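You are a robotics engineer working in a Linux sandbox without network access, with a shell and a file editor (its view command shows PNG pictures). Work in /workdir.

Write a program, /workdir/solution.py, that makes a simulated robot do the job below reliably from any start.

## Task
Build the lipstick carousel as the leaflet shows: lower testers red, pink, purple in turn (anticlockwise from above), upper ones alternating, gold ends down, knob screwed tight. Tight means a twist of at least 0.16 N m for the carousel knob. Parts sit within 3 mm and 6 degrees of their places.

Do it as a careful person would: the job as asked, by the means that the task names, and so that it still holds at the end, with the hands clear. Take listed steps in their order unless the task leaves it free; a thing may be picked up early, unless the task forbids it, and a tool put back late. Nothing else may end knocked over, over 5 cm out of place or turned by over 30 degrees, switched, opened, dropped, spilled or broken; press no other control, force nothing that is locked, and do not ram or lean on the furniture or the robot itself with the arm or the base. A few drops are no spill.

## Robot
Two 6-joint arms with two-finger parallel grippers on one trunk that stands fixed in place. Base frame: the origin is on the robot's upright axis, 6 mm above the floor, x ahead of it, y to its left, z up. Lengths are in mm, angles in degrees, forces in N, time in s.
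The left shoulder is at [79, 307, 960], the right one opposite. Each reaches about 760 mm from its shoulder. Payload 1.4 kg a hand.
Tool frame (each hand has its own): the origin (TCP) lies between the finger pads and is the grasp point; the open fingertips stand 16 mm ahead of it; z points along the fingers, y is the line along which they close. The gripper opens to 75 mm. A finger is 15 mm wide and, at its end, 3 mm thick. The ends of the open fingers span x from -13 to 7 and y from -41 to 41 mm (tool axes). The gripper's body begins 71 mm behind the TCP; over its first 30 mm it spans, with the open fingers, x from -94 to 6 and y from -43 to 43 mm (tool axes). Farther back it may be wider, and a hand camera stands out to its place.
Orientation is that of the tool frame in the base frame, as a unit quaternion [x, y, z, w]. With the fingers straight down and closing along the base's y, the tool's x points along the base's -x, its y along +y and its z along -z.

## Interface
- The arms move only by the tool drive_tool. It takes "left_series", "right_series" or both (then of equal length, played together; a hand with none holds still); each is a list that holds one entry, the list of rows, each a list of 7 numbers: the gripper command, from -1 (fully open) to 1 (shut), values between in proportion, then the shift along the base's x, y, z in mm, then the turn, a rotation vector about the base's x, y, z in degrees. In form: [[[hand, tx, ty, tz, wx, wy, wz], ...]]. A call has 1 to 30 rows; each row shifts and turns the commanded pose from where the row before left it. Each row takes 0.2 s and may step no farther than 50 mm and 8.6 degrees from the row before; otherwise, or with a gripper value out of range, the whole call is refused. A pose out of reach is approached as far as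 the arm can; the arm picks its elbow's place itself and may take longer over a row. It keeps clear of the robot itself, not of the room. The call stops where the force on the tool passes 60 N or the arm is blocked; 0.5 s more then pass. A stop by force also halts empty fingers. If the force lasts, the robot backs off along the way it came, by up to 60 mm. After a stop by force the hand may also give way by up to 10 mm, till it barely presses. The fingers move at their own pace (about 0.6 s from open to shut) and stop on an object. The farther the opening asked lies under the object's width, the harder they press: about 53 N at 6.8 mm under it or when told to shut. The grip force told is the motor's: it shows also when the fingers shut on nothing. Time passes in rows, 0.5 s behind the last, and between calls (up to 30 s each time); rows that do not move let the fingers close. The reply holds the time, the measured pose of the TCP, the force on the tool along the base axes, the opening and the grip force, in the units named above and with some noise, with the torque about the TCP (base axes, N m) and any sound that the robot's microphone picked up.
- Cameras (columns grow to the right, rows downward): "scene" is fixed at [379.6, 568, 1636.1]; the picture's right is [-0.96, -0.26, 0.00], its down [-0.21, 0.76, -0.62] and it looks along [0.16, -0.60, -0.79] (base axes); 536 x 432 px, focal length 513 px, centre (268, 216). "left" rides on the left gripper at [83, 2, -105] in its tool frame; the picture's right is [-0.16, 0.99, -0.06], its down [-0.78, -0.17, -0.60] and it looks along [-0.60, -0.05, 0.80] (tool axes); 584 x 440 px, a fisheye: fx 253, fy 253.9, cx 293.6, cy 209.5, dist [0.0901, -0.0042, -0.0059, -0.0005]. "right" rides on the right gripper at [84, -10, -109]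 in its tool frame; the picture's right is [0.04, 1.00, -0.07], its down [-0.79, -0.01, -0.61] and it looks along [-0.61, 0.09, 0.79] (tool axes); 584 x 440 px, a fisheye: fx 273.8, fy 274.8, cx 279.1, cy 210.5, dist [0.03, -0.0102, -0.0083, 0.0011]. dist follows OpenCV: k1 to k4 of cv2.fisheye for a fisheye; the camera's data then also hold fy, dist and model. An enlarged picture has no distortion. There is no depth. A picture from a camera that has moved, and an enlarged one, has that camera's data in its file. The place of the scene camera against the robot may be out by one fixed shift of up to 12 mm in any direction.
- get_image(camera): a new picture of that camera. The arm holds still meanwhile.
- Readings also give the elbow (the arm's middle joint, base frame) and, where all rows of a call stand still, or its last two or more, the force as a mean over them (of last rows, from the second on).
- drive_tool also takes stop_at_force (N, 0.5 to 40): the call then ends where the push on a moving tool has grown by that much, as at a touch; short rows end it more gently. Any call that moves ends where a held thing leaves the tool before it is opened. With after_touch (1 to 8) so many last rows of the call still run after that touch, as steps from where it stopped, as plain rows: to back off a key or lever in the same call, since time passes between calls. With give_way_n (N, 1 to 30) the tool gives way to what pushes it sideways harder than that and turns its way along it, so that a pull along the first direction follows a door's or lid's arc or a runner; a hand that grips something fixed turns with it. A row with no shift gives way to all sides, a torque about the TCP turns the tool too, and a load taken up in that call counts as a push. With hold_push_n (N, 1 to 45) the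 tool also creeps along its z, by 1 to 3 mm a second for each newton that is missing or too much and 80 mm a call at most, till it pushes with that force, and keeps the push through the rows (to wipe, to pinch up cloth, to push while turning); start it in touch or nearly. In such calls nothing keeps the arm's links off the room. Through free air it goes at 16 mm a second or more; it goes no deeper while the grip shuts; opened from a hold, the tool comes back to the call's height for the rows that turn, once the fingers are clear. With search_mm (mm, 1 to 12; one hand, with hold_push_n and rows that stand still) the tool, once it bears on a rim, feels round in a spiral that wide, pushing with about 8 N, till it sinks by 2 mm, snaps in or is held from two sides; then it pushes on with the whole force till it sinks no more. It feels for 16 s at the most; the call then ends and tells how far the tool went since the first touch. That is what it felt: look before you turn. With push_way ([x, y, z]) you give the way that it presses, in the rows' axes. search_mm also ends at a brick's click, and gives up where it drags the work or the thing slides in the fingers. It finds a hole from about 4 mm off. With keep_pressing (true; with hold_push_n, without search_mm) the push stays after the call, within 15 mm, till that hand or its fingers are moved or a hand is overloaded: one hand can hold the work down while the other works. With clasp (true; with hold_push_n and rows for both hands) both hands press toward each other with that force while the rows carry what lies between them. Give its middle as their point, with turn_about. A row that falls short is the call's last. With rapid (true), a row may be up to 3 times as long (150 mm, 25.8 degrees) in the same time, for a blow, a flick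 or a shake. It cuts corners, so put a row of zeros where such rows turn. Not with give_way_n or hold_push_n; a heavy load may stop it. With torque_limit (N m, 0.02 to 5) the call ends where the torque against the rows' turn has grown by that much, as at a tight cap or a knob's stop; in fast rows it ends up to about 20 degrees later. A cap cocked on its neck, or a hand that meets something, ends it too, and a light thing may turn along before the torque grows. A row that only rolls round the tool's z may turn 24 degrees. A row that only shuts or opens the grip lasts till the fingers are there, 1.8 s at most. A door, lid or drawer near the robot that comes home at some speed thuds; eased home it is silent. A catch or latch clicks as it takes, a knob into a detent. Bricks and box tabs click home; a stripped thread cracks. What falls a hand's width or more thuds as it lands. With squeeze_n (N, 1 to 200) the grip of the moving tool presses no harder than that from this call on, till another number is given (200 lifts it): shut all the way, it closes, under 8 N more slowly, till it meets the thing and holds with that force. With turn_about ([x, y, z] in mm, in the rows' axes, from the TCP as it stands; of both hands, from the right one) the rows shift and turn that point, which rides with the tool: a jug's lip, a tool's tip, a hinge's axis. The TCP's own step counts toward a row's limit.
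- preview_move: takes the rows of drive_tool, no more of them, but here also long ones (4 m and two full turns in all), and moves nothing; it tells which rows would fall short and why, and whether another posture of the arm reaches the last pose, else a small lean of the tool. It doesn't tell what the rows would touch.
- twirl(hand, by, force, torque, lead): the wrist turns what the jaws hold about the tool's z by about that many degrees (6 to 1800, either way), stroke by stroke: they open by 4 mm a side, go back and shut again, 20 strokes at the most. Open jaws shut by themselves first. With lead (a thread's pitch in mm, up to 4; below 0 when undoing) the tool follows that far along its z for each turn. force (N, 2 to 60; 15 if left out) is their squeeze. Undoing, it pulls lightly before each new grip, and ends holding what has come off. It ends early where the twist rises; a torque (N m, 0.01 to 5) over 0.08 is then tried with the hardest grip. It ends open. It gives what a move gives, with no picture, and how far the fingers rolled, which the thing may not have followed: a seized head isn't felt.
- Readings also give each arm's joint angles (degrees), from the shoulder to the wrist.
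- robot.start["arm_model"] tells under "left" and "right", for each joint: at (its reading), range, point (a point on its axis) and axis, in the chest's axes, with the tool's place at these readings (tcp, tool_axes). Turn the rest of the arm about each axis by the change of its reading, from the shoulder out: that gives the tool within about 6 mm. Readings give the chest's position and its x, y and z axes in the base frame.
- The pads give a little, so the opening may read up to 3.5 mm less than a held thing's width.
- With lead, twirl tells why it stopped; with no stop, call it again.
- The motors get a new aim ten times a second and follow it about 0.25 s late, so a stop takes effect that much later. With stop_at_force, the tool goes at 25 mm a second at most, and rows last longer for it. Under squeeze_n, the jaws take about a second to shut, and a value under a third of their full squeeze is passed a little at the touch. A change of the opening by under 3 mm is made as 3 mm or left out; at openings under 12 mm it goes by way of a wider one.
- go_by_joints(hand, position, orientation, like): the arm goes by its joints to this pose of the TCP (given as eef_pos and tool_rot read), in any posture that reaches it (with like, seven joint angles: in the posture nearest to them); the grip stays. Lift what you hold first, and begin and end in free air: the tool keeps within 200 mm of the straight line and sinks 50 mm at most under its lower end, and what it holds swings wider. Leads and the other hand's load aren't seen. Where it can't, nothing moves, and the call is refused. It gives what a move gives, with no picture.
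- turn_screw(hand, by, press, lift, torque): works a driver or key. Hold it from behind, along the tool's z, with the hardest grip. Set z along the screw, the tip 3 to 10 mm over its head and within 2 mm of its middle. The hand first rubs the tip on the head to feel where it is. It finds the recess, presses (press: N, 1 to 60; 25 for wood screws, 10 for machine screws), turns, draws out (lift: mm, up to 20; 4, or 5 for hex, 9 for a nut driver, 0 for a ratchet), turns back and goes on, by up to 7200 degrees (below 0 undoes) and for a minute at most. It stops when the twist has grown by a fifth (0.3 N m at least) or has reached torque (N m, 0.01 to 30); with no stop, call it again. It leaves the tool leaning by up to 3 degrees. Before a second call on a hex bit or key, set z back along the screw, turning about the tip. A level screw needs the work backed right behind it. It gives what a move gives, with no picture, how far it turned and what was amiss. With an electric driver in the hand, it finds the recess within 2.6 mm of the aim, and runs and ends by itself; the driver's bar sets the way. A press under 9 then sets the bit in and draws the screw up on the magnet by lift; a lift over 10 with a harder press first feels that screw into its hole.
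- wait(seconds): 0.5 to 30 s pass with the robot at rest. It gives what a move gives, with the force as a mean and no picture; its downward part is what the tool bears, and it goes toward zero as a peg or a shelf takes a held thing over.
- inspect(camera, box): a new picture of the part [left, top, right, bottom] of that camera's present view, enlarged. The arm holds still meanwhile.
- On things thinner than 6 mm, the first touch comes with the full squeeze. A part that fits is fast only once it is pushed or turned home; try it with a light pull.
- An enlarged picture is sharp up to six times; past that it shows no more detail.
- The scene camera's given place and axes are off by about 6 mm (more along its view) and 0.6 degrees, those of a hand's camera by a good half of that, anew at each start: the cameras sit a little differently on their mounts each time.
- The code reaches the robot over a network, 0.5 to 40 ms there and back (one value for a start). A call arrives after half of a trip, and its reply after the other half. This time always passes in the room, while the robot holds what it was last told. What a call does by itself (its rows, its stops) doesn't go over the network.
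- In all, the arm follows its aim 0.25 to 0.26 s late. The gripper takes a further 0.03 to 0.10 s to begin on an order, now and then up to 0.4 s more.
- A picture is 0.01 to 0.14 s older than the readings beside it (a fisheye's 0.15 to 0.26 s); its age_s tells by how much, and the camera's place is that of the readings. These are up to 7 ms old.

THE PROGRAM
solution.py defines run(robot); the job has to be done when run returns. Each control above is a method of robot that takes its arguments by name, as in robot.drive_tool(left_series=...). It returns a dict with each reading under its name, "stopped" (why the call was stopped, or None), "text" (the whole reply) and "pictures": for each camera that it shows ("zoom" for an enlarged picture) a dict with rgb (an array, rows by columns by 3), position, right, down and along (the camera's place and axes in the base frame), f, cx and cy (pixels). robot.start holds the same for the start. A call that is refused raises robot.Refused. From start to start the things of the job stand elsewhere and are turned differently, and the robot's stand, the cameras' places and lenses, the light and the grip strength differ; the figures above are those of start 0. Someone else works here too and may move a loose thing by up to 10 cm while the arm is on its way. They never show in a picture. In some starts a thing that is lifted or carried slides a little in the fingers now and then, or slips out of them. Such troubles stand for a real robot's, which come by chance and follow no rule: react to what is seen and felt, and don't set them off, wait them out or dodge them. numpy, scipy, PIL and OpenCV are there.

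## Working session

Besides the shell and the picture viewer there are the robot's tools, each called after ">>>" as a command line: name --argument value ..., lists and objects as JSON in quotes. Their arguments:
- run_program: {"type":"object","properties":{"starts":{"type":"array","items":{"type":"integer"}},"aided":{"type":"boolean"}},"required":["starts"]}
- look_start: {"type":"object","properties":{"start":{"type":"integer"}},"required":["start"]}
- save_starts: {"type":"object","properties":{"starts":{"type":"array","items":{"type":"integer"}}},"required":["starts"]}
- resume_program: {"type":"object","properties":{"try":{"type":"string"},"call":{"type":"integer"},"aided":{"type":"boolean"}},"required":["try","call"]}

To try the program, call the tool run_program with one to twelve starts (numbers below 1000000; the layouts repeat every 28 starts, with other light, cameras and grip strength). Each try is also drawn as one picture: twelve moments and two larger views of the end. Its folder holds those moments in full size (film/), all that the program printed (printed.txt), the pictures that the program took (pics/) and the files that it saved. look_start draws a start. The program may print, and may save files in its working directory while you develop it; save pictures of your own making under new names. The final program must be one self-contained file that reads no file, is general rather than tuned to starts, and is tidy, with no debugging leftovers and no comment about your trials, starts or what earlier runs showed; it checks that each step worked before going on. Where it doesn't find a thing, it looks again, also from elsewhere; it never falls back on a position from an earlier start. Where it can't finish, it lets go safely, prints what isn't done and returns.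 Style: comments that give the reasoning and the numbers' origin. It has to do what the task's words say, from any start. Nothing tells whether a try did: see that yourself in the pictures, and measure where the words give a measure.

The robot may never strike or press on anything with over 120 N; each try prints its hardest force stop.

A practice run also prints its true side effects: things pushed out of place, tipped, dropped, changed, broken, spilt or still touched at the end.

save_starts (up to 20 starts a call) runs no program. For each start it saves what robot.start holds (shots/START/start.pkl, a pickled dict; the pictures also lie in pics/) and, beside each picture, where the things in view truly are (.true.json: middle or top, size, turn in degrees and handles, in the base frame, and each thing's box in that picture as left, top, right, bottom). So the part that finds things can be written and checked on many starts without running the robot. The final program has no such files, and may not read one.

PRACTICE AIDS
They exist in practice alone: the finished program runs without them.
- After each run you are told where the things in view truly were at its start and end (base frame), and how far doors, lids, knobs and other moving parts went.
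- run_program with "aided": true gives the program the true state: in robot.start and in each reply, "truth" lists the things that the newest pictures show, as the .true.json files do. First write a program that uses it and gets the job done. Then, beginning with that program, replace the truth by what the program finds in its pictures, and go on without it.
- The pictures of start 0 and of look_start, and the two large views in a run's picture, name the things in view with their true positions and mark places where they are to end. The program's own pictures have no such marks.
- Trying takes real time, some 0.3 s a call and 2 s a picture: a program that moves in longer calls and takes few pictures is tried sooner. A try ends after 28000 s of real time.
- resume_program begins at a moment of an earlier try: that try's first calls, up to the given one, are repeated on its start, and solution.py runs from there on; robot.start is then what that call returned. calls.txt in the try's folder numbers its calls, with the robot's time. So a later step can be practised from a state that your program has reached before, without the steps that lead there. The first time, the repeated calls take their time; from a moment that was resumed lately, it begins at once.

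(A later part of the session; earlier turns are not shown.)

```bash
cd /workdir && cat src/30_vision* src/40_arm*
```

```text
# --------------------------------------------------------------------------
# Seeing: pictures, outline matching and the adjustment of poses
# --------------------------------------------------------------------------

# Hue, its tolerance, and the ranges of saturation and of brightness (the counter has 1)
# of each paint, as read off pictures balanced on the grey counter.
PAINTS = {"maroon": (338, 18, (0.35, 1.1), (0.1, 1.1)), "cream": (45, 30, (0.07, 0.4), (0.45, 2.5)),
          "gold": (40, 11, (0.5, 1.1), (0.2, 2.5)), "red": (351, 9, (0.65, 1.1), (0.5, 2.5)),
          "pink": (320, 14, (0.3, 0.68), (0.7, 2.5)), "purple": (264, 22, (0.4, 1.1), (0.3, 2.5)),
          "orange": (19, 9, (0.55, 1.1), (0.7, 2.5)), "brown": (8, 18, (0.3, 0.8), (0.12, 0.7)),
          "steel": (0, 400, (-0.1, 0.16), (0.15, 3.0)), "black": (0, 400, (-0.1, 0.45), (-0.1, 0.55))}
# The caps' usual hue, saturation and logarithm of brightness, and how much these vary with the light.
CAP_SHADES = {"red": (-4, 0.74, -0.3), "pink": (-26, 0.51, -0.1), "purple": (-95, 0.62, -0.4),
              "orange": (18, 0.78, -0.05), "brown": (12, 0.53, -1.05)}
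SHADE_SPREAD = (5.0, 0.08, 0.25)
CAP_COLOURS = tuple(CAP_SHADES)

# What is left of a camera's pose error after calibration; the play of the first joint is most of it.
VIEW_SPREAD = np.array([0.8, 0.8, 0.5, 0.08, 0.08, 0.1])
# Scores of a find: only a well matched outline passes the first, and chance matches stay under the last.
SURE, FAIR, LIKELY = 0.8, 0.55, 0.42


class View:
    """An enlarged (pinhole) picture and the pose of its camera."""

    def __init__(self, picture, pose, gains, hands=()):
        self.rgb, self.f = picture["rgb"], picture["f"]
        self.centre = np.array([picture["cx"], picture["cy"]]) - 0.5     # pixel middles count from 0
        self.size = np.array(self.rgb.shape[1::-1])
        self.expected = self.pose = pose
        self.gains, self.hands, self.spread = gains, list(hands), VIEW_SPREAD
        self.arm = self.reading = None
        smooth = cv2.GaussianBlur(self.rgb.astype(np.float32), (0, 0), 0.8)
        self.dx = cv2.Sobel(smooth, -1, 1, 0, scale=0.125)
        self.dy = cv2.Sobel(smooth, -1, 0, 1, scale=0.125)
        # Slopes count against the root of the brightness: that evens out the grain, and lets
        # dark parts stand out from the dark fingers.
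        self.boost = 0.5 / np.sqrt(cv2.GaussianBlur(smooth, (0, 0), 2.0) + 4)
        dx, dy = self.dx * self.boost, self.dy * self.boost
        xx, yy, xy = (cv2.GaussianBlur(cv2.transform(a * b, np.ones((1, 3))), (0, 0), 1.0)
                      for a, b in ((dx, dx), (dy, dy), (dx, dy)))
        self.grain = float(np.sqrt(np.percentile((xx + yy)[::4, ::4], 30)))
        # The direction of the edge at each pixel, as a doubled angle: clutter averages to zero in it.
        self.field = np.dstack([xx - yy, 2 * xy]) / (xx + yy + 0.05 ** 2 + (1.5 * self.grain) ** 2)[..., None]
        self._hsv, self._paints = None, {}

    def project(self, points):
        local = self.pose.into(points)
        return self.centre + self.f * local[..., :2] / np.maximum(local[..., 2:], 1e-3)

    def rays(self, pixels):
        flat = (np.asarray(pixels, float) - self.centre) / self.f
        return unit(np.concatenate([flat, np.ones_like(flat[..., :1])], axis=-1)) @ self.pose.R.T

    def on_level(self, pixels, z):
        rays = self.rays(pixels)
        return self.pose.p + rays * ((z - self.pose.p[2]) / np.minimum(rays[..., 2:], -1e-3))

    def covers(self, pixels, border=4):
        return np.all((pixels > border) & (pixels < self.size - 1 - border), axis=-1)

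    def pick(self, image, pixels):
        index = np.clip(np.rint(pixels), 0, self.size - 1).astype(np.int32)
        return image[index[..., 1], index[..., 0]]

    def hsv(self):
        """Hue, saturation and brightness, all relative to the picture's grey things."""
        if self._hsv is None:
            rgb = cv2.GaussianBlur(self.rgb.astype(np.float32), (0, 0), 0.9) * self.gains.astype(np.float32)
            self._hsv = cv2.cvtColor(rgb + 1, cv2.COLOR_RGB2HSV)
            sample = self._hsv[::6, ::6].reshape(-1, 3)
            grey = sample[(sample[:, 1] < 0.2) & (sample[:, 2] > 60), 2]
            self._hsv[..., 2] /= np.median(grey) if len(grey) > 100 else 140.0
        return self._hsv

    def paint(self, name):
        """How well each pixel suits a paint, from 0 to 1."""
        if name not in self._paints:
            if name == "cap":
                suits = np.max([self.paint(colour) for colour in CAP_COLOURS], axis=0)
            else:
                hue, width, (s0, s1), (v0, v1) = PAINTS[name]
                h, s, v = cv2.split(self.hsv())
                suits = (np.clip(2 - np.abs(wrap(h - hue)) / width, 0, 1)
                         * np.clip(1 + np.minimum(s - s0, s1 - s) / 0.06, 0, 1)
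                         * np.clip(1 + np.minimum(v - v0, v1 - v) / 0.15, 0, 1))
                if name == "steel":     # it has the counter's grey, but mirrors light and shade
                    near, far = (cv2.GaussianBlur(np.abs(cv2.Laplacian(v, -1)), (0, 0), 2.5), 0.02)
                    suits = cv2.GaussianBlur(suits, (0, 0), 2) * np.clip(near / far - 0.7, 0, 1)
            self._paints[name] = suits
        return self._paints[name]

    def sees(self, points, others, part=None):
        """Which points lie in the picture and are hidden neither by a hand nor by a part."""
        seen = self.covers(self.project(points))
        if part is not None:
            seen &= ~part.hides(points, self.pose.p, -0.3)
        sights = unit(points - self.pose.p)
        for thing in [*self.hands, *others]:
            way = thing.middle - self.pose.p
            near = seen & (way @ way - (sights @ way) ** 2 < (thing.reach + 1) ** 2)
            if thing is not part and near.any():
                seen[near] = ~thing.hides(points[near], self.pose.p, 0.6)
        return seen


class Sighting:
    """The outline points of a part that a view should show, and where it does show them."""

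    def __init__(self, view, part, others=()):
        self.view, self.part = view, part
        self.others = [other for other in others if other is not part]
        self.trace()

    def trace(self):
        view, part = self.view, self.part
        self.pixel = max(view.pose.into(part.middle)[2], 60.0) / view.f
        points, tangents, normals, ids = part.shape.outline(part.pose.into(view.pose.p) / part.scale, self.pixel)
        seen = view.sees(part.pose.out(part.scale * points + 0.3 * normals), self.others, part)
        seen &= (points[:, 2] > part.sunk) | (part.sunk < 0)
        self.points, self.tangents, self.ids = points[seen], tangents[seen], ids[seen]
        self.found, self.strength = np.zeros((len(self.points), 2)), np.zeros(len(self.points))

    def places(self):
        return self.part.pose.out(self.part.scale * self.points)

    def lines(self):
        """The points in the picture, and the outline's direction there."""
        places = self.places()
        pixels = self.view.project(places)
        return pixels, unit(self.view.project(places + 0.1 * self.tangents @ self.part.pose.R.T) - pixels)

    def match(self, reach):
        """Finds the strongest edge near each point, across the outline, to a fraction of a pixel."""
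        if len(self.points) == 0:
            self.across = np.zeros((0, 2))
            return
        reach *= max(1.0, self.tolerance / 0.7)
        pixels, along = self.lines()
        self.across = along[:, ::-1] * [1, -1]
        steps = np.arange(-reach - 0.5, reach + 0.6, 0.5)
        slope = 0.0
        for shift in (-1.5, 0.0, 1.5):
            at = ((pixels + shift * along)[:, None] + steps[:, None] * self.across[:, None]).astype(np.float32)
            slope = slope + sum(cv2.remap(image, at, None, cv2.INTER_LINEAR) * self.across[:, None, k:k + 1]
                                for k, image in enumerate((self.view.dx, self.view.dy))) / 3
        slope = norm(slope * self.view.pick(self.view.boost, pixels)[:, None])
        before, middle, after = slope[:, :-2], slope[:, 1:-1], slope[:, 2:]
        floor = 0.03 + 1.2 * self.view.grain
        worth = np.where((middle >= before) & (middle > after) & (middle > floor), middle / (middle + 3 * floor), 0)
        best = np.argmax(worth * np.exp(-0.5 * (steps[1:-1] / (0.7 * reach)) ** 2), axis=1)
        row = np.arange(len(best))
        a, b, c = before[row, best], middle[row, best], after[row, best]
        offset = steps[best + 1] + 0.25 * np.clip((a - c) / np.minimum(a - 2 * b + c, -1e-9), -1, 1)
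        self.found, self.strength = pixels + offset[:, None] * self.across, worth[row, best]

    def misses(self):
        return np.sum((self.view.project(self.places()) - self.found) * self.across, axis=1)

    @property
    def tolerance(self):
        """In pixels: the picture's own blur, and 0.1 mm for the facets and the error of the profiles."""
        return np.hypot(0.4, 0.1 / self.pixel)

    def share(self):
        """The share of the outline that lies on an edge of the picture."""
        if len(self.points) < 8:
            return 0.0
        return float(np.mean((self.strength > 0) & (np.abs(self.misses()) < 1.8 * self.tolerance)))

    def equations(self, slack):
        """Weighted misses, and their slopes for the part's pose, the camera's pose and the scale."""
        view, places = self.view, self.places()
        local = view.pose.into(places)
        slope = np.c_[self.across, -np.sum(self.across * local[:, :2], axis=1) / local[:, 2]]
        slope = (slope * view.f / local[:, 2:]) @ view.pose.R.T
        misses = self.misses()
        # Neighbouring points err alike, so a whole outline counts as 40 points at the most.
        weights = np.sqrt(self.strength * min(1.0, 40 / max(len(misses), 1))
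                          / (1 + (misses / (slack * self.tolerance)) ** 2) ** 2) / self.tolerance
        slope = slope * weights[:, None]
        arm = places - self.part.pose.p
        return (misses * weights, np.c_[slope, np.radians(np.cross(arm, slope))],
                -np.c_[slope, np.radians(np.cross(places - view.pose.p, slope))],
                np.sum(slope * arm, axis=1) / self.part.scale)

    def painted(self):
        """For each paint, some points of the part that the view should show in it."""
        part, shape = self.part, self.part.shape
        points = part.cloud()
        facing = np.sum((shape.skin_normals @ part.pose.R.T) * unit(self.view.pose.p - points), axis=1) > 0.25
        facing &= (shape.skin[:, 2] > part.sunk) | (part.sunk < 0)
        groups = {}
        for paint in sorted(set(shape.skin_paints) - {""}):
            chosen = thinned(points[facing & (shape.skin_paints == paint)], 40)
            chosen = thinned(chosen[self.view.sees(chosen, self.others, part)], 16)
            if len(chosen) > 2:
                groups[(part.colour or paint) if paint == "cap" else paint] = chosen
        return groups

    def scorer(self, most=90):
        """A function that rates steps (rows of shift and turn) away from the part's pose, by edges and by paint."""
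        view, origin = self.view, self.part.pose.p
        chosen = thinned(np.arange(len(self.points)), most)
        along = self.lines()[1][chosen]
        wanted = np.c_[along[:, 1] ** 2 - along[:, 0] ** 2, -2 * along[:, 0] * along[:, 1]].astype(np.float32)
        groups = self.painted()
        points = np.vstack([self.places()[chosen], *groups.values()]) - origin

        def rate(steps):
            if len(chosen) < 8:
                return np.zeros(len(steps)), np.zeros(len(steps))
            moved = points
            if np.any(steps[:, 3:]):
                moved = points @ Rotation.from_rotvec(-steps[:, 3:], degrees=True).as_matrix()
            pixels = view.project(moved + (origin + steps[:, :3])[:, None])
            inside = view.covers(pixels, 0)
            first = len(chosen)
            edges = (np.sum(view.pick(view.field, pixels[:, :first]) * wanted, axis=2) * inside[:, :first]).mean(axis=1)
            paints = np.full(len(steps), 0.0 if groups else 0.7)
            for paint, group in groups.items():
                span = slice(first, first + len(group))
                paints += (view.pick(view.paint(paint), pixels[:, span]) * inside[:, span]).mean(axis=1) / len(groups)
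                first += len(group)
            return edges, paints
        return rate


def thinned(items, most):
    return items[np.linspace(0, len(items) - 1, most).astype(int)] if len(items) > most else items


class Belief:
    """Where a part is thought to be: a pose, and the steps (columns) of one standard deviation from it."""

    def __init__(self, pose, aside, up, lean=0.0, spin=0.0, pivot=None):
        self.pose = pose
        self.steps = np.diag([aside, aside, up, 0, 0, 0]).astype(float)
        self.steps[3:, 3:] = pose.R * np.maximum([lean, lean, spin], 1e-3)
        if pivot is not None:       # a held part swings about the pads, not about its underside
            self.steps[:3, 3:] = np.radians(np.cross(self.steps[3:, 3:].T, pose.p - pivot)).T
        # What stands can only have been pushed aside; what is held may also have slid and swung.
        self.free = np.arange(6) < (2 if pivot is None else 5)

    @property
    def inverse(self):
        return np.linalg.inv(self.steps)

    def about(self, pose, times=1.0):
        other = copy.copy(self)
        other.pose, other.steps = pose, self.steps * times ** self.free
        return other

    def widened(self, shifts):
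        wide = copy.copy(self)
        wide.steps = np.linalg.cholesky(self.steps @ self.steps.T + np.diag(np.r_[shifts, 0, 0, 0] ** 2))
        return wide


def adjust(sightings, beliefs, slack=1.5, fixed=()):
    """Least squares for the poses of the parts and cameras; gives the parts' joint covariance."""
    views = list({id(s.view): s.view for s in sightings}.values())
    things = [*beliefs, *views]
    spans = {id(thing): slice(6 * i, 6 * i + 6) for i, thing in enumerate(things)}
    for _ in range(2):
        H, g = np.zeros((6 * len(things),) * 2), np.zeros(6 * len(things))
        for thing in things:
            if thing in beliefs:
                root, off = beliefs[thing].inverse, thing.pose.minus(beliefs[thing].pose)
            else:
                root, off = np.diag((1e3 if thing in fixed else 1) / thing.spread), thing.pose.minus(thing.expected)
            span = spans[id(thing)]
            H[span, span] += root.T @ root
            g[span] += root.T @ root @ off
        for sighting in sightings:
            misses, by_part, by_view, _ = sighting.equations(slack)
            J = np.zeros((len(misses), len(g)))
            J[:, spans[id(sighting.part)]], J[:, spans[id(sighting.view)]] = by_part, by_view
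            H += J.T @ J
            g += J.T @ misses
        step = -np.linalg.solve(H, g)
        for thing in things:
            thing.pose = thing.pose.plus(step[spans[id(thing)]])
< truncated lines 285-289 >
...ef.

    Random poses are rated and the best ones refined; the outline is then drawn onto the edges.
    self.part is a twin of the part at the pose found; edges, paints and fit rate it from 0 to 1.
    """

    def __init__(self, views, part, belief, others=()):
        self.original, self.part = part, part.at(belief.pose)
        others = [other for other in others if other is not part]
        for view in views:
            view.pose = view.expected
        self.sightings = [s for s in (Sighting(view, self.part, others) for view in views) if len(s.points) >= 10]
        self.edges = self.paints = self.fit = 0.0
        if not self.sightings:
            return
        # The first camera's own doubt is taken as more doubt about the part, so that this view stays put.
        belief = belief.widened(views[0].spread[:3])
        self.part.pose = self.best_pose(belief)
        for reach, slack in ((4, 4.0), (3, 2.5), (2, 1.5)):
            for sighting in self.sightings:
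                sighting.trace()
                sighting.match(reach)
            adjust(self.sightings, {self.part: belief}, slack, fixed=views[:1])
        self.edges, self.paints = self.scorer(200)(np.zeros((1, 6)))[:, 0]
        self.fit = self.mean([sighting.share() for sighting in self.sightings])
        for view in views:
            view.pose = view.expected

    def mean(self, ratings):
        return np.average(ratings, axis=0, weights=[len(sighting.points) + 0.01 for sighting in self.sightings])

    def scorer(self, most):
        scorers = [sighting.scorer(most) for sighting in self.sightings]
        return lambda steps: self.mean([rate(steps) for rate in scorers])

    def best_pose(self, belief):
        rate, dice = self.scorer(40 + 60 // len(self.sightings)), np.random.default_rng(0)
        draws = np.vstack([np.zeros(6), dice.normal(size=(1200, 6)) * dice.uniform(0.3, 1.3, (1200, 1))])
        for width, keep in ((0.35, 24), (0.18, 12), (0.08, 6), (0.03, 3), (0.0, 1)):
            edges, paints = rate(draws @ belief.steps.T)
            best = draws[np.argsort(0.006 * np.sum(draws ** 2, axis=1) - edges - 0.4 * paints)[:keep]]
            draws = np.vstack([best, np.repeat(best, 25, axis=0) + width * dice.normal(size=(25 * keep, 6))])
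        return belief.pose.plus(belief.steps @ best[0])

    @property
    def score(self):
        return (max(self.edges, 0) ** 2 * self.fit * (0.1 + 0.9 * self.paints)) ** 0.25


def seek(view, part, belief, others):
    """The best find in one view; unless it is sure, the part is also sought several times as far."""
    best = Find([view], part, belief, others)
    spins = np.arange(0, 360 / len(part.shape.cups), 10) if len(part.shape.cups) else [0]
    for times, spin in itertools.product((2.5, 5.0), sorted(wrap(np.array(spins), 10 * len(spins)), key=abs)):
        if best.score < (SURE - 0.1 if spin else SURE):
            start = belief.pose.turned(spin * belief.pose.R[:, 2], belief.pose.p)
            rough = Find([view], part, belief.about(start, times), others).part.pose
            find = Find([view], part, belief.about(rough), others)
            if find.score > best.score + 0.02:
                best = find
    return best


def measure(views, beliefs, others):
    """Finds parts in each view, then fits all at once, so that their poses agree as seen from the first camera.

    Gives, for each part, a twin at its pose.
    """
    twins, sightings = {}, []
    for part, belief in beliefs.items():
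        finds = [seek(view, part, belief, others) for view in views]
        best = max(finds, key=lambda find: find.score)
        for view, find in zip(views, finds):
            if find.score < min(SURE, best.score):      # the better view gives a hint to the other
                find = max(find, Find([view], part, belief.about(best.part.pose), others), key=lambda find: find.score)
            note('   find', part, find.edges, find.fit, find.paints, find.score)  #D
            if find.score > LIKELY:
                find.sightings[0].part = best.part
                sightings += find.sightings
        if best.score < FAIR:
            show('lost %s' % part, views, [s for f in finds for s in f.sightings])  #D
            raise Lost(part)
        twins[part] = best.part
    for slack in (200, 20, 4, 2.5, 1.5):
        for sighting in sightings if slack < 3 else ():
            sighting.trace()
            sighting.match(slack + 0.5)
        adjust(sightings, {twin: beliefs[part] for part, twin in twins.items()}, slack, fixed=views[:1])
    show(' '.join(map(str, beliefs)), views, sightings)  #D
    note('   meas', [(str(p), t.pose.minus(beliefs[p].pose)) for p, t in twins.items()], [s.share() for s in sightings], views[-1].pose.minus(views[-1].expected))  #D
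    measure.shares = [s.share() for s in sightings]  #D
    return twins


# --------------------------------------------------------------------------
# Driving an arm by its true pose
# --------------------------------------------------------------------------

# How far (degrees) each joint's command has to lead before friction lets it go, as the
# readings show it; a little on the low side, so that corrections do not overshoot.
FRICTION_LEAD = np.array([0.12, 0.42, 0.2, 0.22, 0.15, 0.15])
# How far each joint gives under a load, in degrees per N m, from the lag that goes with the read force.
GIVE = np.array([0.72, 0.75, 0.77, 6.5, 6.3, 5.7])
FIRST_JOINT = np.eye(6)[0]
BALL = 42.0     # balls of this radius cover the arm's links


class Stopped(Trouble):
    """The robot broke off a move."""


class Arm:
    def __init__(self, robot, side):
        self.robot, self.side = robot, side
        self.sign = 1 if side == "left" else -1
        self.kin = Kinematics(robot.start, side)
        self.lens = robot.start["pictures"][side]
        self.given_mount = self.kin.tool.inverse() @ camera_pose(self.lens)
        self.seen_mount = self.given_mount
        self.shape = HandShape(self.given_mount)
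        self.gains = np.ones(3)
        self.other = None
        self.reading = Reading(self.kin.zero, 0.0, FULL_OPENING)
        self.command, self.grip = self.kin.tool, -1.0
        self.held, self.hold = None, None       # the part in the fingers, and its pose in the tool frame
        self.read(robot.start)

    def read(self, reply):
        """The joints are told to 0.1 degrees only; the TCP's place, told to 0.1 mm, refines them."""
        joints = np.array(reply[self.side + "_joint angles"], float)[JOINTS]
        tool, jacobian = self.kin.jacobian(joints)
        J = jacobian[:3]
        joints += np.linalg.solve(J.T @ J + 10 * np.eye(6), J.T @ (reply[self.side + "_eef_pos"] - tool.p))
        swing = (joints[0] - self.reading.joints[0]) / max(self.kin.errors[PLAY], 0.02)
        self.reading = Reading(joints, np.clip(self.reading.play + swing, -1, 1), reply[self.side + "_opening"])
        self.force, self.torque = np.array(reply[self.side + "_ft_force"]), np.array(reply[self.side + "_torque"])
        self.refresh()

    def refresh(self):
        self.pose = self.kin.truth(self.reading)
        if self.held:
            self.held.pose = self.pose @ self.hold

    @property
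    def opening(self):
        return self.reading.opening

    @property
    def posture(self):
        """The joints' readings, less the play that the first one has taken up."""
        return self.reading.joints - FIRST_JOINT * self.kin.errors[PLAY] * self.reading.play

    def posture_for(self, pose):
        """The elbow-up posture for a pose, and how far it falls short."""
        return self.kin.inverse(pose, np.array([bearing(pose.p - self.kin.shoulder), 35, 60, 25, 90, 0]))

    def balls(self, posture):
        """The middles of balls that cover the forearm and the wrist, and of such as cover the hand."""
        tool, points, axes = self.kin.forward(posture + self.kin.slips(posture, self.kin.errors))
        links = np.vstack([np.linspace(points[2], points[3], 9), (points[3] + points[4]) / 2,
                           points[4] + np.outer([0, 40, 80], axes[4])])
        hand = np.vstack([box((-65, -20), (-22, 22), (-65, -20))[[0, 2, 4, 5, 6, 7]], box((-45, 15, 75), [0], [-115])])
        return tool, links, tool.out(hand)

    def mount(self, errors=None):
        errors = self.kin.errors if errors is None else errors
        return self.seen_mount.turned(errors[MOUNT][3:], 5 * UP).shifted(errors[MOUNT][:3])

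    @property
    def camera(self):
        return self.pose @ self.mount()

    def hand(self):
        return HandAt(self.shape, self.pose, self.opening)

    def fisheye(self, points):
        """Where points show in the camera's whole picture."""
        lens, local = self.lens, self.camera.into(points)
        angle = np.arctan2(norm(local[:, :2]), local[:, 2]).clip(0, 1.3)
        angle = angle * (1 + sum(k * angle ** (2 * i + 2) for i, k in enumerate(lens["dist"])))
        return unit(local[:, :2]) * angle[:, None] * [lens["f"], lens["fy"]] + [lens["cx"], lens["cy"]]

    def look(self, points):
        """An enlarged picture that takes in the points."""
        pixels = self.fisheye(np.asarray(points, float))
        size = np.array(self.lens["rgb"].shape[1::-1])
        # Under a sixth of the width there is no more detail; over 400 pixels the rim is stretched too far.
        half = np.clip(np.ptp(pixels, axis=0).max() / 2 + 20, size[0] / 12, 200)
        middle = np.clip((pixels.min(axis=0) + pixels.max(axis=0)) / 2, half, size - half)
        frame = [int(v) for v in np.r_[middle - half, middle + half]]
        picture = self.robot.inspect(camera=self.side, box=frame)["pictures"]["zoom"]
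        view = View(picture, self.camera, self.gains, [self.hand(), self.other.hand()])
        view.arm, view.reading = self, self.reading
        return view

    def drive(self, commands, **options):
        """Sends the arm through commanded poses, one a row."""
        rows = []
        for command in between([self.command, *commands], 49.0, 8.5):
            rows.append([self.grip, *map(float, np.round(command.minus(self.command), 4))])
            self.command = command
        for first in range(0, len(rows), 30):
            try:
                reply = self.robot.drive_tool(**{self.side + "_series": [rows[first:first + 30]]}, **options)
            except self.robot.Refused as refusal:
                raise Unfinished(f"the robot refused a move: {refusal}") from refusal
            self.other.read(reply)
            self.read(reply)
            if reply["stopped"]:
                note("STOP", self.side, reply["stopped"], self.pose, self.force)  #D
                self.command = self.kin.forward(self.reading.joints)[0]
                raise Stopped(f"the {self.side} arm stopped: {reply['stopped']}")

    def move(self, postures, free=True, **options):
        """Goes through postures, one a row, leading each joint by its friction and the first by its play."""
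        joints, play, half_play = self.reading.joints, self.reading.play, self.kin.errors[PLAY]
        commands, way = [], np.zeros(6)
        for posture in postures:
            wanted = posture[0] - (joints[0] - half_play * play)
            if abs(wanted) > 0.02:      # for less than 0.2 mm, crossing the play is not worth it
                play = np.sign(wanted)
            goal = posture + FIRST_JOINT * half_play * play
            way, joints = np.clip(way + (goal - joints) / 0.04, -1, 1), goal
            commands.append(self.kin.forward(joints + way * FRICTION_LEAD)[0])
        # The last row stands still, so that the next picture (0.25 s old) shows the arm at rest.
        self.drive(commands + commands[-1:], **options)
        miss = joints - self.reading.joints
        note('  move', self.side, len(postures), self.pose, 'miss', miss, 'F', self.force, 'op', self.opening)  #D
        if free:
            # What is missed in free air is sag under a load, or a command that the robot has changed;
            # up to 0.25 degrees it is mostly chance.
            chance = 0.75 * np.clip(miss, -0.5, 0.5)
            self.command = self.kin.forward(self.reading.joints + chance + way * FRICTION_LEAD)[0]

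    def follow(self, poses, pace=12.0, **options):
        """Goes straight from one true pose to the next, by that many mm a row."""
        postures = [self.posture]
        for pose in between([self.pose, *poses], pace, min(7.0, pace / 2)):
            postures.append(self.kin.inverse(pose, postures[-1])[0])
        self.move(postures[1:], **options)

    def nudge(self, point, shift, **options):
        """Shifts a point of the tool by a few mm.

        Each joint that moves comes to rest a little at random, so only the shoulder and two
        wrist joints move; the others are commanded to where they stick.
        """
        _, points, axes = self.kin.forward(self.kin.true_joints(self.reading, self.kin.errors))
        moving = [1, 3, 4]
        slopes = np.radians(np.cross(axes[moving], point - points[moving])).T
        shifts = np.linspace(0, shift, int(norm(shift) / 3) + 2)[1:]
        steps = np.zeros((len(shifts), 6))
        steps[:, moving] = np.linalg.solve(slopes.T @ slopes + 0.1 * np.eye(3), slopes.T @ shifts.T).T
        self.move(self.posture + steps, **options)

    def bear(self, poses, forces, **options):
        """Goes through true poses, one a row, and pushes straight down with these forces.

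        A command that merely lies lower would make the soft wrist skid forward, so each
        joint is led by what it gives under its own share of the load.
        """
        posture, commands = self.posture, []
        for pose, force in zip(poses, forces):
            posture = self.kin.inverse(pose, posture)[0]
            levers = np.degrees(self.kin.jacobian(posture + self.kin.slips(posture, self.kin.errors))[1][2]) / 1000
            lead = -GIVE * levers * force
            room = np.abs(np.where(lead < 0, *self.kin.limits.T) - posture) - 1.5
            commands.append(posture + lead / max(1.0, np.max(np.abs(lead) / np.maximum(room, 0.1))))
        self.move(commands, free=False, **options)

    def set_fingers(self, opening, **options):
        self.grip = float(np.clip(1 - 2 * opening / FULL_OPENING, -1, 1))
        self.drive([self.command], **options)

    def open_wide(self):
        if self.grip > -1:
            self.set_fingers(FULL_OPENING)

    def take(self, part):
        self.held, self.hold = part, self.pose.inverse() @ part.pose


def camera_pose(picture):
    return Pose(picture["position"], turn(turn_of(np.c_[picture["right"], picture["down"], picture["along"]])))


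def between(poses, shift, angle):
    """Poses along straight legs, no farther apart than that; the first is left out."""
    steps = []
    for a, b in zip(poses, poses[1:]):
        gap = b.minus(a)
        count = int(max(norm(gap[:3]) / shift, norm(gap[3:]) / angle)) + 1
        steps += [a.plus(gap * (i + 1) / count) for i in range(count)]
    return steps
```

```bash
cd /workdir && cat src/50_calib* src/60_bench*
```

```text
# --------------------------------------------------------------------------
# Calibration: the fingers tell how a camera sits, the parts how an arm errs
# --------------------------------------------------------------------------

def balance_colours(arm, views, table):
    """The counter is grey, and fills most of the patch before the robot."""
    patch = box(range(430, 730, 15), range(-350, 351, 15), [table])
    shades = np.vstack([view.pick(view.rgb, view.project(patch[view.sees(patch, ())])) for view in views]) + 1.0
    arm.gains[:] = 1 / np.median(shades / shades.mean(axis=1, keepdims=True), axis=0)


def find_mount(arm, views):
    """Sets the camera's place on the hand by where the open fingers show in its pictures."""
    fingers = Part("fingers", Pose([0, 0, 0]), 1.0)
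    belief = Belief(fingers.pose, 2.5, 2.5, 0.3, 0.3)       # the brief's error of a hand camera's place
    sightings = []
    for view in views:
        own = copy.copy(view)
        own.expected, own.hands, own.spread = arm.given_mount, [], np.full(6, 0.01)
        sightings += Find([own], fingers, belief).sightings
    fingers.pose = Pose(np.median([sighting.part.pose.p for sighting in sightings], axis=0))
    for reach in (3, 2, 2):
        for sighting in sightings:
            sighting.part = fingers
            sighting.match(reach)
        adjust(sightings, {fingers: belief})
    arm.seen_mount = fingers.pose.inverse() @ arm.given_mount
    arm.shape = HandShape(arm.seen_mount)
    return sightings


def calibrate(bench, sightings, slack):
    """One least-squares step for both arms' errors, the kit's scale, the counter's height and all poses."""
    parts = list({id(s.part): s.part for s in sightings}.values())
    views = list({id(s.view): s.view for s in sightings}.values())
    count = len(ERROR_MEAN)
    scale, table, first = 2 * count, 2 * count + 1, 2 * count + 2
    index = {id(thing): first + 6 * i + np.arange(6) for i, thing in enumerate(parts + views)}
    index.update({id(arm): count * i + np.arange(count) for i, arm in enumerate(bench.arms)})
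    H = np.zeros((first + 6 * len(parts + views),) * 2)
    g = np.zeros(len(H))

    def add(columns, slopes, misses):
        H[np.ix_(columns, columns)] += slopes.T @ slopes
        g[columns] += slopes.T @ misses

    for arm in bench.arms:
        add(index[id(arm)], np.diag(1 / ERROR_SPREAD), (arm.kin.errors - ERROR_MEAN) / ERROR_SPREAD)
    add([scale], np.array([[20.0]]), np.array([20 * (bench.scale - 1)]))
    for part in parts:
        # All stand on the counter; the testers stand on the rack's floor, with some play.
        racked = part.kind == "tester"
        rest = Pose(np.r_[part.pose.p[:2], bench.table + racked * RACK_FLOOR * bench.scale],
                    turn(turn_onto(part.axis, UP)) @ part.pose.R)
        root = Belief(rest, 100, *((1.0, 1.0) if racked else (0.15, 0.03)), spin_of(part, 30)).inverse
        add(np.r_[index[id(part)], table], np.c_[root, -root[:, 2]], root @ part.pose.minus(rest))
    for view in views:
        arm = view.arm
        poses = [arm.kin.truth(view.reading, errors) @ arm.mount(errors)
                 for errors in arm.kin.errors + 0.01 * np.eye(count + 1, count, -1)]
        slopes = np.array([pose.minus(poses[0]) / 0.01 for pose in poses[1:]]).T
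        off = view.pose.minus(poses[0]) / view.spread
        weight = 1 / np.sqrt(1 + off @ off / (12 * slack ** 2))
        add(np.r_[index[id(view)], index[id(arm)]], weight * np.c_[np.eye(6), -slopes] / view.spread[:, None],
            weight * off)
    for sighting in sightings:
        misses, by_part, by_view, by_scale = sighting.equations(slack)
        add(np.r_[index[id(sighting.part)], index[id(sighting.view)], scale], np.c_[by_part, by_view, by_scale], misses)

    step = -np.linalg.solve(H, g)
    bench.scale += step[scale]
    bench.table += step[table]
    for arm in bench.arms:
        arm.kin.errors = arm.kin.errors + step[index[id(arm)]]
        arm.refresh()
    for thing in parts + views:
        thing.pose = thing.pose.plus(step[index[id(thing)]])
    for part in bench.parts:
        part.scale = bench.scale


def spin_of(part, degrees):
    """Only a plate shows how it is turned about its axis."""
    return degrees if len(part.shape.cups) else 0.0


# --------------------------------------------------------------------------
# The bench: what stands where
# --------------------------------------------------------------------------

LARGE_PARTS = [(kind, None) for kind in ("large plate", "small plate", "drum")]
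SMALL_PARTS = ([("tester", colour) for colour in 2 * CAP_COLOURS]
               + [(kind, None) for kind in ("spacer", "knob", "ring", "ring")])
BODY_PAINTS = {"foot": "maroon", "large plate": "cream", "small plate": "cream", "drum": "maroon", "spacer": "maroon",
               "knob": "gold", "ring": "steel"}
RACK_FLOOR = 4.0
# Lookout posts (x, y outward, z, heading inward, tilt).  Near the middle they clear the
# post on a counter of ordinary height; together they vary every joint, for the calibration.
LOOKOUTS = [(300, 330, 1040, 25, 15), (400, 150, 1030, 30, 15), (400, 90, 1030, 0, 22), (450, 130, 1030, 15, 40),
            (450, 240, 1030, -20, 22), (450, 400, 1000, 10, 20), (520, 380, 950, 50, 25), (560, 320, 930, 70, 32),
            (590, 310, 930, 25, 28)]


class Bench:
    def __init__(self, robot):
        self.robot = robot
        self.arms = self.left, self.right = Arm(robot, "left"), Arm(robot, "right")
        self.left.other, self.right.other = self.right, self.left
        self.parts, self.foot, self.clutter = [], None, np.zeros((0, 3))
        self.scale, self.table = 1.0, 740.0     # first guesses; both are measured in the survey

    def retire(self, arm):
        """Back and outward, where the arm is clear of the work and hides none of it."""
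        rest = Pose([220, arm.sign * 440, 1000], attitude(0, 10))
        if norm(rest.p - arm.pose.p) > 15 or norm(rest.minus(arm.pose)[3:]) > 3:
            Room(self, arm).travel(rest)

    def tour(self):
        """Wide pictures from all lookout posts that an empty hand can go to."""
        views = []
        for arm in self.arms:
            self.retire(arm)
        for arm in self.arms:
            for x, y, z, heading, tilt in () if arm.held else LOOKOUTS:
                pose, room = Pose([x, arm.sign * y, z], attitude(-arm.sign * heading, tilt)), Room(self, arm)
                if room.gap(arm.posture_for(pose)[0]) > ENOUGH:
                    room.travel(pose)
                    arm.open_wide()
                    views.append(arm.look(arm.camera.out([[-0.9, -0.25, 1], [0.9, -0.25, 1]])))
            self.retire(arm)
        return views

    def overview(self):
        """The fixed camera's colours all over the counter, with the grain smoothed away."""
        picture = self.robot.get_image(camera="scene")["pictures"]["scene"]
        view = View(picture, camera_pose(picture), np.ones(3))
        pixels = view.project(box(range(390, 800, 3), range(-480, 441, 3), [self.table + 10]))
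        colours = view.pick(cv2.GaussianBlur(view.rgb.astype(np.float32), (0, 0), 2.0), pixels[view.covers(pixels)])
        return colours / np.median(colours, axis=0)

    def place_views(self, views):
        for view in views:
            arm = view.arm
            tool = arm.kin.truth(view.reading)
            view.expected = view.pose = tool @ arm.mount()
            view.hands[0] = HandAt(arm.shape, tool, view.reading.opening)

    def fit_arms(self, views, finds):
        sightings = [sighting for find in finds for sighting in find.sightings]
        for find in finds:
            for sighting in find.sightings:
                sighting.part = find.original
        for slack in (300, 30, 6, 3, 2, 1.5):
            if slack < 5:
                for sighting in sightings:
                    sighting.trace()
                    sighting.match(slack)
            calibrate(self, sightings, slack)
        note('calib', len(sightings), np.array([v.pose.minus(v.arm.kin.truth(v.reading) @ v.arm.mount()) for v in views]).std(0), np.mean([s.share() for s in sightings]), 100 * self.scale, self.table)  #D
        self.last = sightings  #D
        self.nu = [v.pose.minus(v.arm.kin.truth(v.reading) @ v.arm.mount()) for v in views]  #D
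        self.place_views(views)

    def find_foot(self, views):
        """The foot is by far the thickest maroon patch; seen from all sides, it calibrates the arms."""
        places = []
        for view in views:
            depth = cv2.distanceTransform(cv2.medianBlur(np.uint8(view.paint("maroon") > 0.5), 9), cv2.DIST_L2, 3)
            _, thickness, _, pixel = cv2.minMaxLoc(depth)
            place = view.on_level(pixel, self.table)
            if thickness * view.pose.into(place)[2] / view.f > 25:
                places.append(place)
        if len(places) < 4:
            raise Trouble("the carousel's foot is not to be seen")
        self.foot = Part("foot", Pose(np.median(places, axis=0)), self.scale)
        self.parts.append(self.foot)
        for shift, angle in ((14, 2.5), (3, 0.6)):
            finds = [Find([view], self.foot, Belief(self.foot.pose, shift, shift, angle, angle, view.expected.p))
                     for view in views]
            least = 0.85 * np.median([find.edges for find in finds])
            self.fit_arms(views, [find for find in finds if find.edges > least])

    def likely_places(self, part, views, others, most):
        """Places on the counter where the views agree on the part's paint, the likeliest first."""
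        paint = part.colour or BODY_PAINTS[part.kind]
        xs, ys = np.arange(330, 850, 4.0), np.arange(-560, 560, 4.0)
        grid = np.stack(np.meshgrid(xs, ys, part.badge[2], indexing="ij"), axis=-1)[:, :, 0]
        votes, voters = np.zeros(grid.shape[:2]), np.full(grid.shape[:2], 0.3)
        for view in views:
            pixels = view.project(grid)
            suits = view.pick(view.paint(paint), pixels)
            # A view in which a (black) finger is in the way has no say.
            weight = view.covers(pixels) * np.maximum(1 - view.pick(view.paint("black"), pixels), suits)
            weight = weight * (300 / norm(grid - view.pose.p)).clip(0, 1) ** 2
            votes, voters = votes + weight * suits, voters + weight
        size = min(part.radius, 50) / 4
        votes = ndimage.gaussian_filter(votes / voters, 0.5 * size) - 0.5 * ndimage.gaussian_filter(votes / voters, 1.5 * size)
        peaks = (votes == ndimage.maximum_filter(votes, int(2 * size) + 1)) & (votes > 0.05)
        places = grid[peaks][np.argsort(-votes[peaks])]
        for other in others:
            places = places[other.distance(places - part.badge + part.pose.p + 5 * part.axis) > 2]
        return places[:most]

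    def best_views(self, part, views, others, most):
        """The views that show most of a part."""
        cloud, others = thinned(part.cloud(), 30), [other for other in others if other is not part]
        worth = [view.sees(cloud, others).mean() ** 2 * view.f / norm(part.middle - view.pose.p) for view in views]
        return [views[i] for i in np.argsort(worth)[::-1][:most] if worth[i] > 0.1]

    def bareness(self, find, others):
        """How much of what shows right round a find is grey; a print on a box has no counter round it."""
        points = np.r_[find.part.middle[:2], self.table] + (find.part.reach + 6) * circle(24)
        shades = [view.pick(view.hsv(), view.project(points[view.sees(points, others, find.part)]))[:, 1]
                  for view in (sighting.view for sighting in find.sightings)]
        return np.mean(np.concatenate([[0], *shades]) < 0.25)

    def search(self, part, views, others):
        """Seeks a part all over the counter, in the attitude and at the height that it has.

        Gives the best find's score, and a twin of the part at its pose.
        """
        best = (0.0, None)
        for place in self.likely_places(part, views, others, 6):
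            trial = part.at(part.pose.shifted(place - part.badge))
            chosen = self.best_views(trial, views, others, 3)
            if len(part.shape.cups):
                spins = np.arange(0, 360 / len(part.shape.cups), 15)
                trial = max((Find(chosen[:1], part, Belief(trial.pose.plus([0, 0, 0, 0, 0, spin]), 8, 0.5, 0, 5), others)
                             for spin in spins), key=lambda find: find.score).part
            find = Find(chosen, part, Belief(trial.pose, 4, 0.8, 0, spin_of(part, 3)), others)
            score = find.score * (1.0 if part.colour else min(1.0, 0.4 + self.bareness(find, others)))
            note('  candidate', part, find.part.pose.p, find.score, score)  #D
            if score > best[0] and all(other.distance(find.part.middle[None])[0] > 5 for other in others):
                best = (score, find.part)
            if best[0] > SURE - 0.1:      # wide pictures are too coarse for more
                break
        return best

    def find_parts(self, views, wanted):
        """Gives those that it did not find."""
        missing = []
        for kind, colour in wanted:
            part = Part(kind, Pose([0, 0, self.table]), self.scale, colour)
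            if colour:
                part.pose, part.sunk = part.pose.shifted(RACK_FLOOR * self.scale * UP), 16.0
            score, twin = self.search(part, views, self.parts)
            note('search', part, twin and twin.pose.p, score)  #D
            if score > LIKELY:
                self.parts.append(twin)
            else:
                missing.append((kind, colour and "cap"))
        return missing

    def sort_colours(self, views):
        """Shares out the colours among the testers, two of each; that is surer than naming each on its own."""
        testers, colours, costs = [part for part in self.parts if part.colour], 2 * CAP_COLOURS, []
        for tester in testers:
            shades = [view.pick(view.hsv(), view.project(points))
                      for view in self.best_views(tester, views, self.parts, 6)
                      for paint, points in Sighting(view, tester, self.parts).painted().items() if paint != "gold"]
            hue, saturation, brightness = np.vstack(shades or [[0, 0, 1]]).T
            off = np.median([wrap(hue), saturation, np.log(brightness)], axis=1) - [CAP_SHADES[c] for c in colours]
            costs.append(norm(off / SHADE_SPREAD) ** 2)
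            note('  shade', tester, off[0] + CAP_SHADES[colours[0]], costs[-1][:5])  #D
        for i, j in zip(*linear_sum_assignment(costs)):
            testers[i].colour = colours[j]

    def recalibrate(self, views):
        finds = [Find([view], part, Belief(part.pose, 1.8, 1.2, 0, spin_of(part, 1)), self.parts) for part in self.parts
                 for view in self.best_views(part, views, self.parts, 3 if part.colour else 18 if part.radius > 50 else 6)]
        self.fit_arms(views, [find for find in finds if find.edges > 0.5 and find.fit > 0.55])

    def find_clutter(self, views):
        """Columns of points over the counter, away from the kit, behind which no view shows bare counter."""
        levels = self.table + np.arange(7, 100, 7)
        points = box(np.arange(400, 740, 6), np.arange(-560, 520, 6), levels)
        bare, filled = np.zeros(len(points)), np.zeros(len(points))
        for view in views:
            pixels = view.project(points)
            _, saturation, brightness = view.pick(view.hsv(), pixels).T
            bare += view.covers(pixels) & (saturation < 0.35) & (brightness > 0.6)
            filled += view.covers(pixels) & (saturation > 0.35)
        solid = (bare < 1) & (filled >= 3)
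        for part in self.parts:
            solid[solid] = part.distance(points[solid]) > 14
        self.clutter = points[np.logical_and.accumulate(solid.reshape(-1, len(levels)), axis=1).ravel()]

    def interpret(self, views):
        """Calibrates the arms and finds the kit in the pictures of a tour."""
        for arm in self.arms:
            own = [view for view in views if view.arm is arm]
            balance_colours(arm, own, self.table)
            find_mount(arm, own)
        self.place_views(views)
        self.find_foot(views)
        missing = []
        for wanted in (LARGE_PARTS, SMALL_PARTS):
            missing = self.find_parts(views, missing + wanted)
            self.recalibrate(views)
        missing = self.find_parts(views, missing)
        if missing:
            raise Trouble("not to be seen: " + ", ".join(kind for kind, _ in missing))
        self.sort_colours(views)
        self.parts += [Part("socket", Pose(np.r_[part.pose.p[:2], self.table]), self.scale)
                       for part in self.parts if part.colour]
        self.find_clutter(views)
        self.ground = Delaunay([part.pose.p[:2] for part in self.parts])

    def find_again(self, part, views, mounted):
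        """Seeks a part that was moved or has fallen."""
        others = [other for other in self.parts if other is not part and other.kind != "socket"]
        trial = part.at(Pose([0, 0, self.table + (RACK_FLOOR * self.scale if part.colour else 0)]))
        trial.sunk = 16.0 if part.colour else -1.0
        score, twin = self.search(trial, views, others)
        note('again', part, score, twin and twin.pose.p)  #D
        if score < LIKELY:
            raise Lost(part)
        part.pose, part.sunk = twin.pose, twin.sunk

    def survey(self):
        """Tours until the whole kit is found in pictures during which nothing was moved."""
        for arm in self.arms:
            self.retire(arm)
        after = self.overview()
        for attempt in range(4):
            before, views, after = after, self.tour(), self.overview()
            note('overview change', np.abs(after - before).max())  #D
            try:
                # The grain leaves 0.05 of the counter's brightness; even a steel ring makes 0.3.
                if np.abs(after - before).max() > 0.17 and attempt < 2:
                    raise Trouble("something was moved while the arms looked round")
                return self.interpret(views)
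            except Trouble as trouble:
                print(f"Looking again, for {trouble}.")
                note('AGAIN', trouble)  #D
                self.parts, self.scale = [], 1.0
                for arm in self.arms:
                    arm.kin.errors = ERROR_MEAN.copy()
                    arm.refresh()
        raise Trouble("the kit was not found complete")
```

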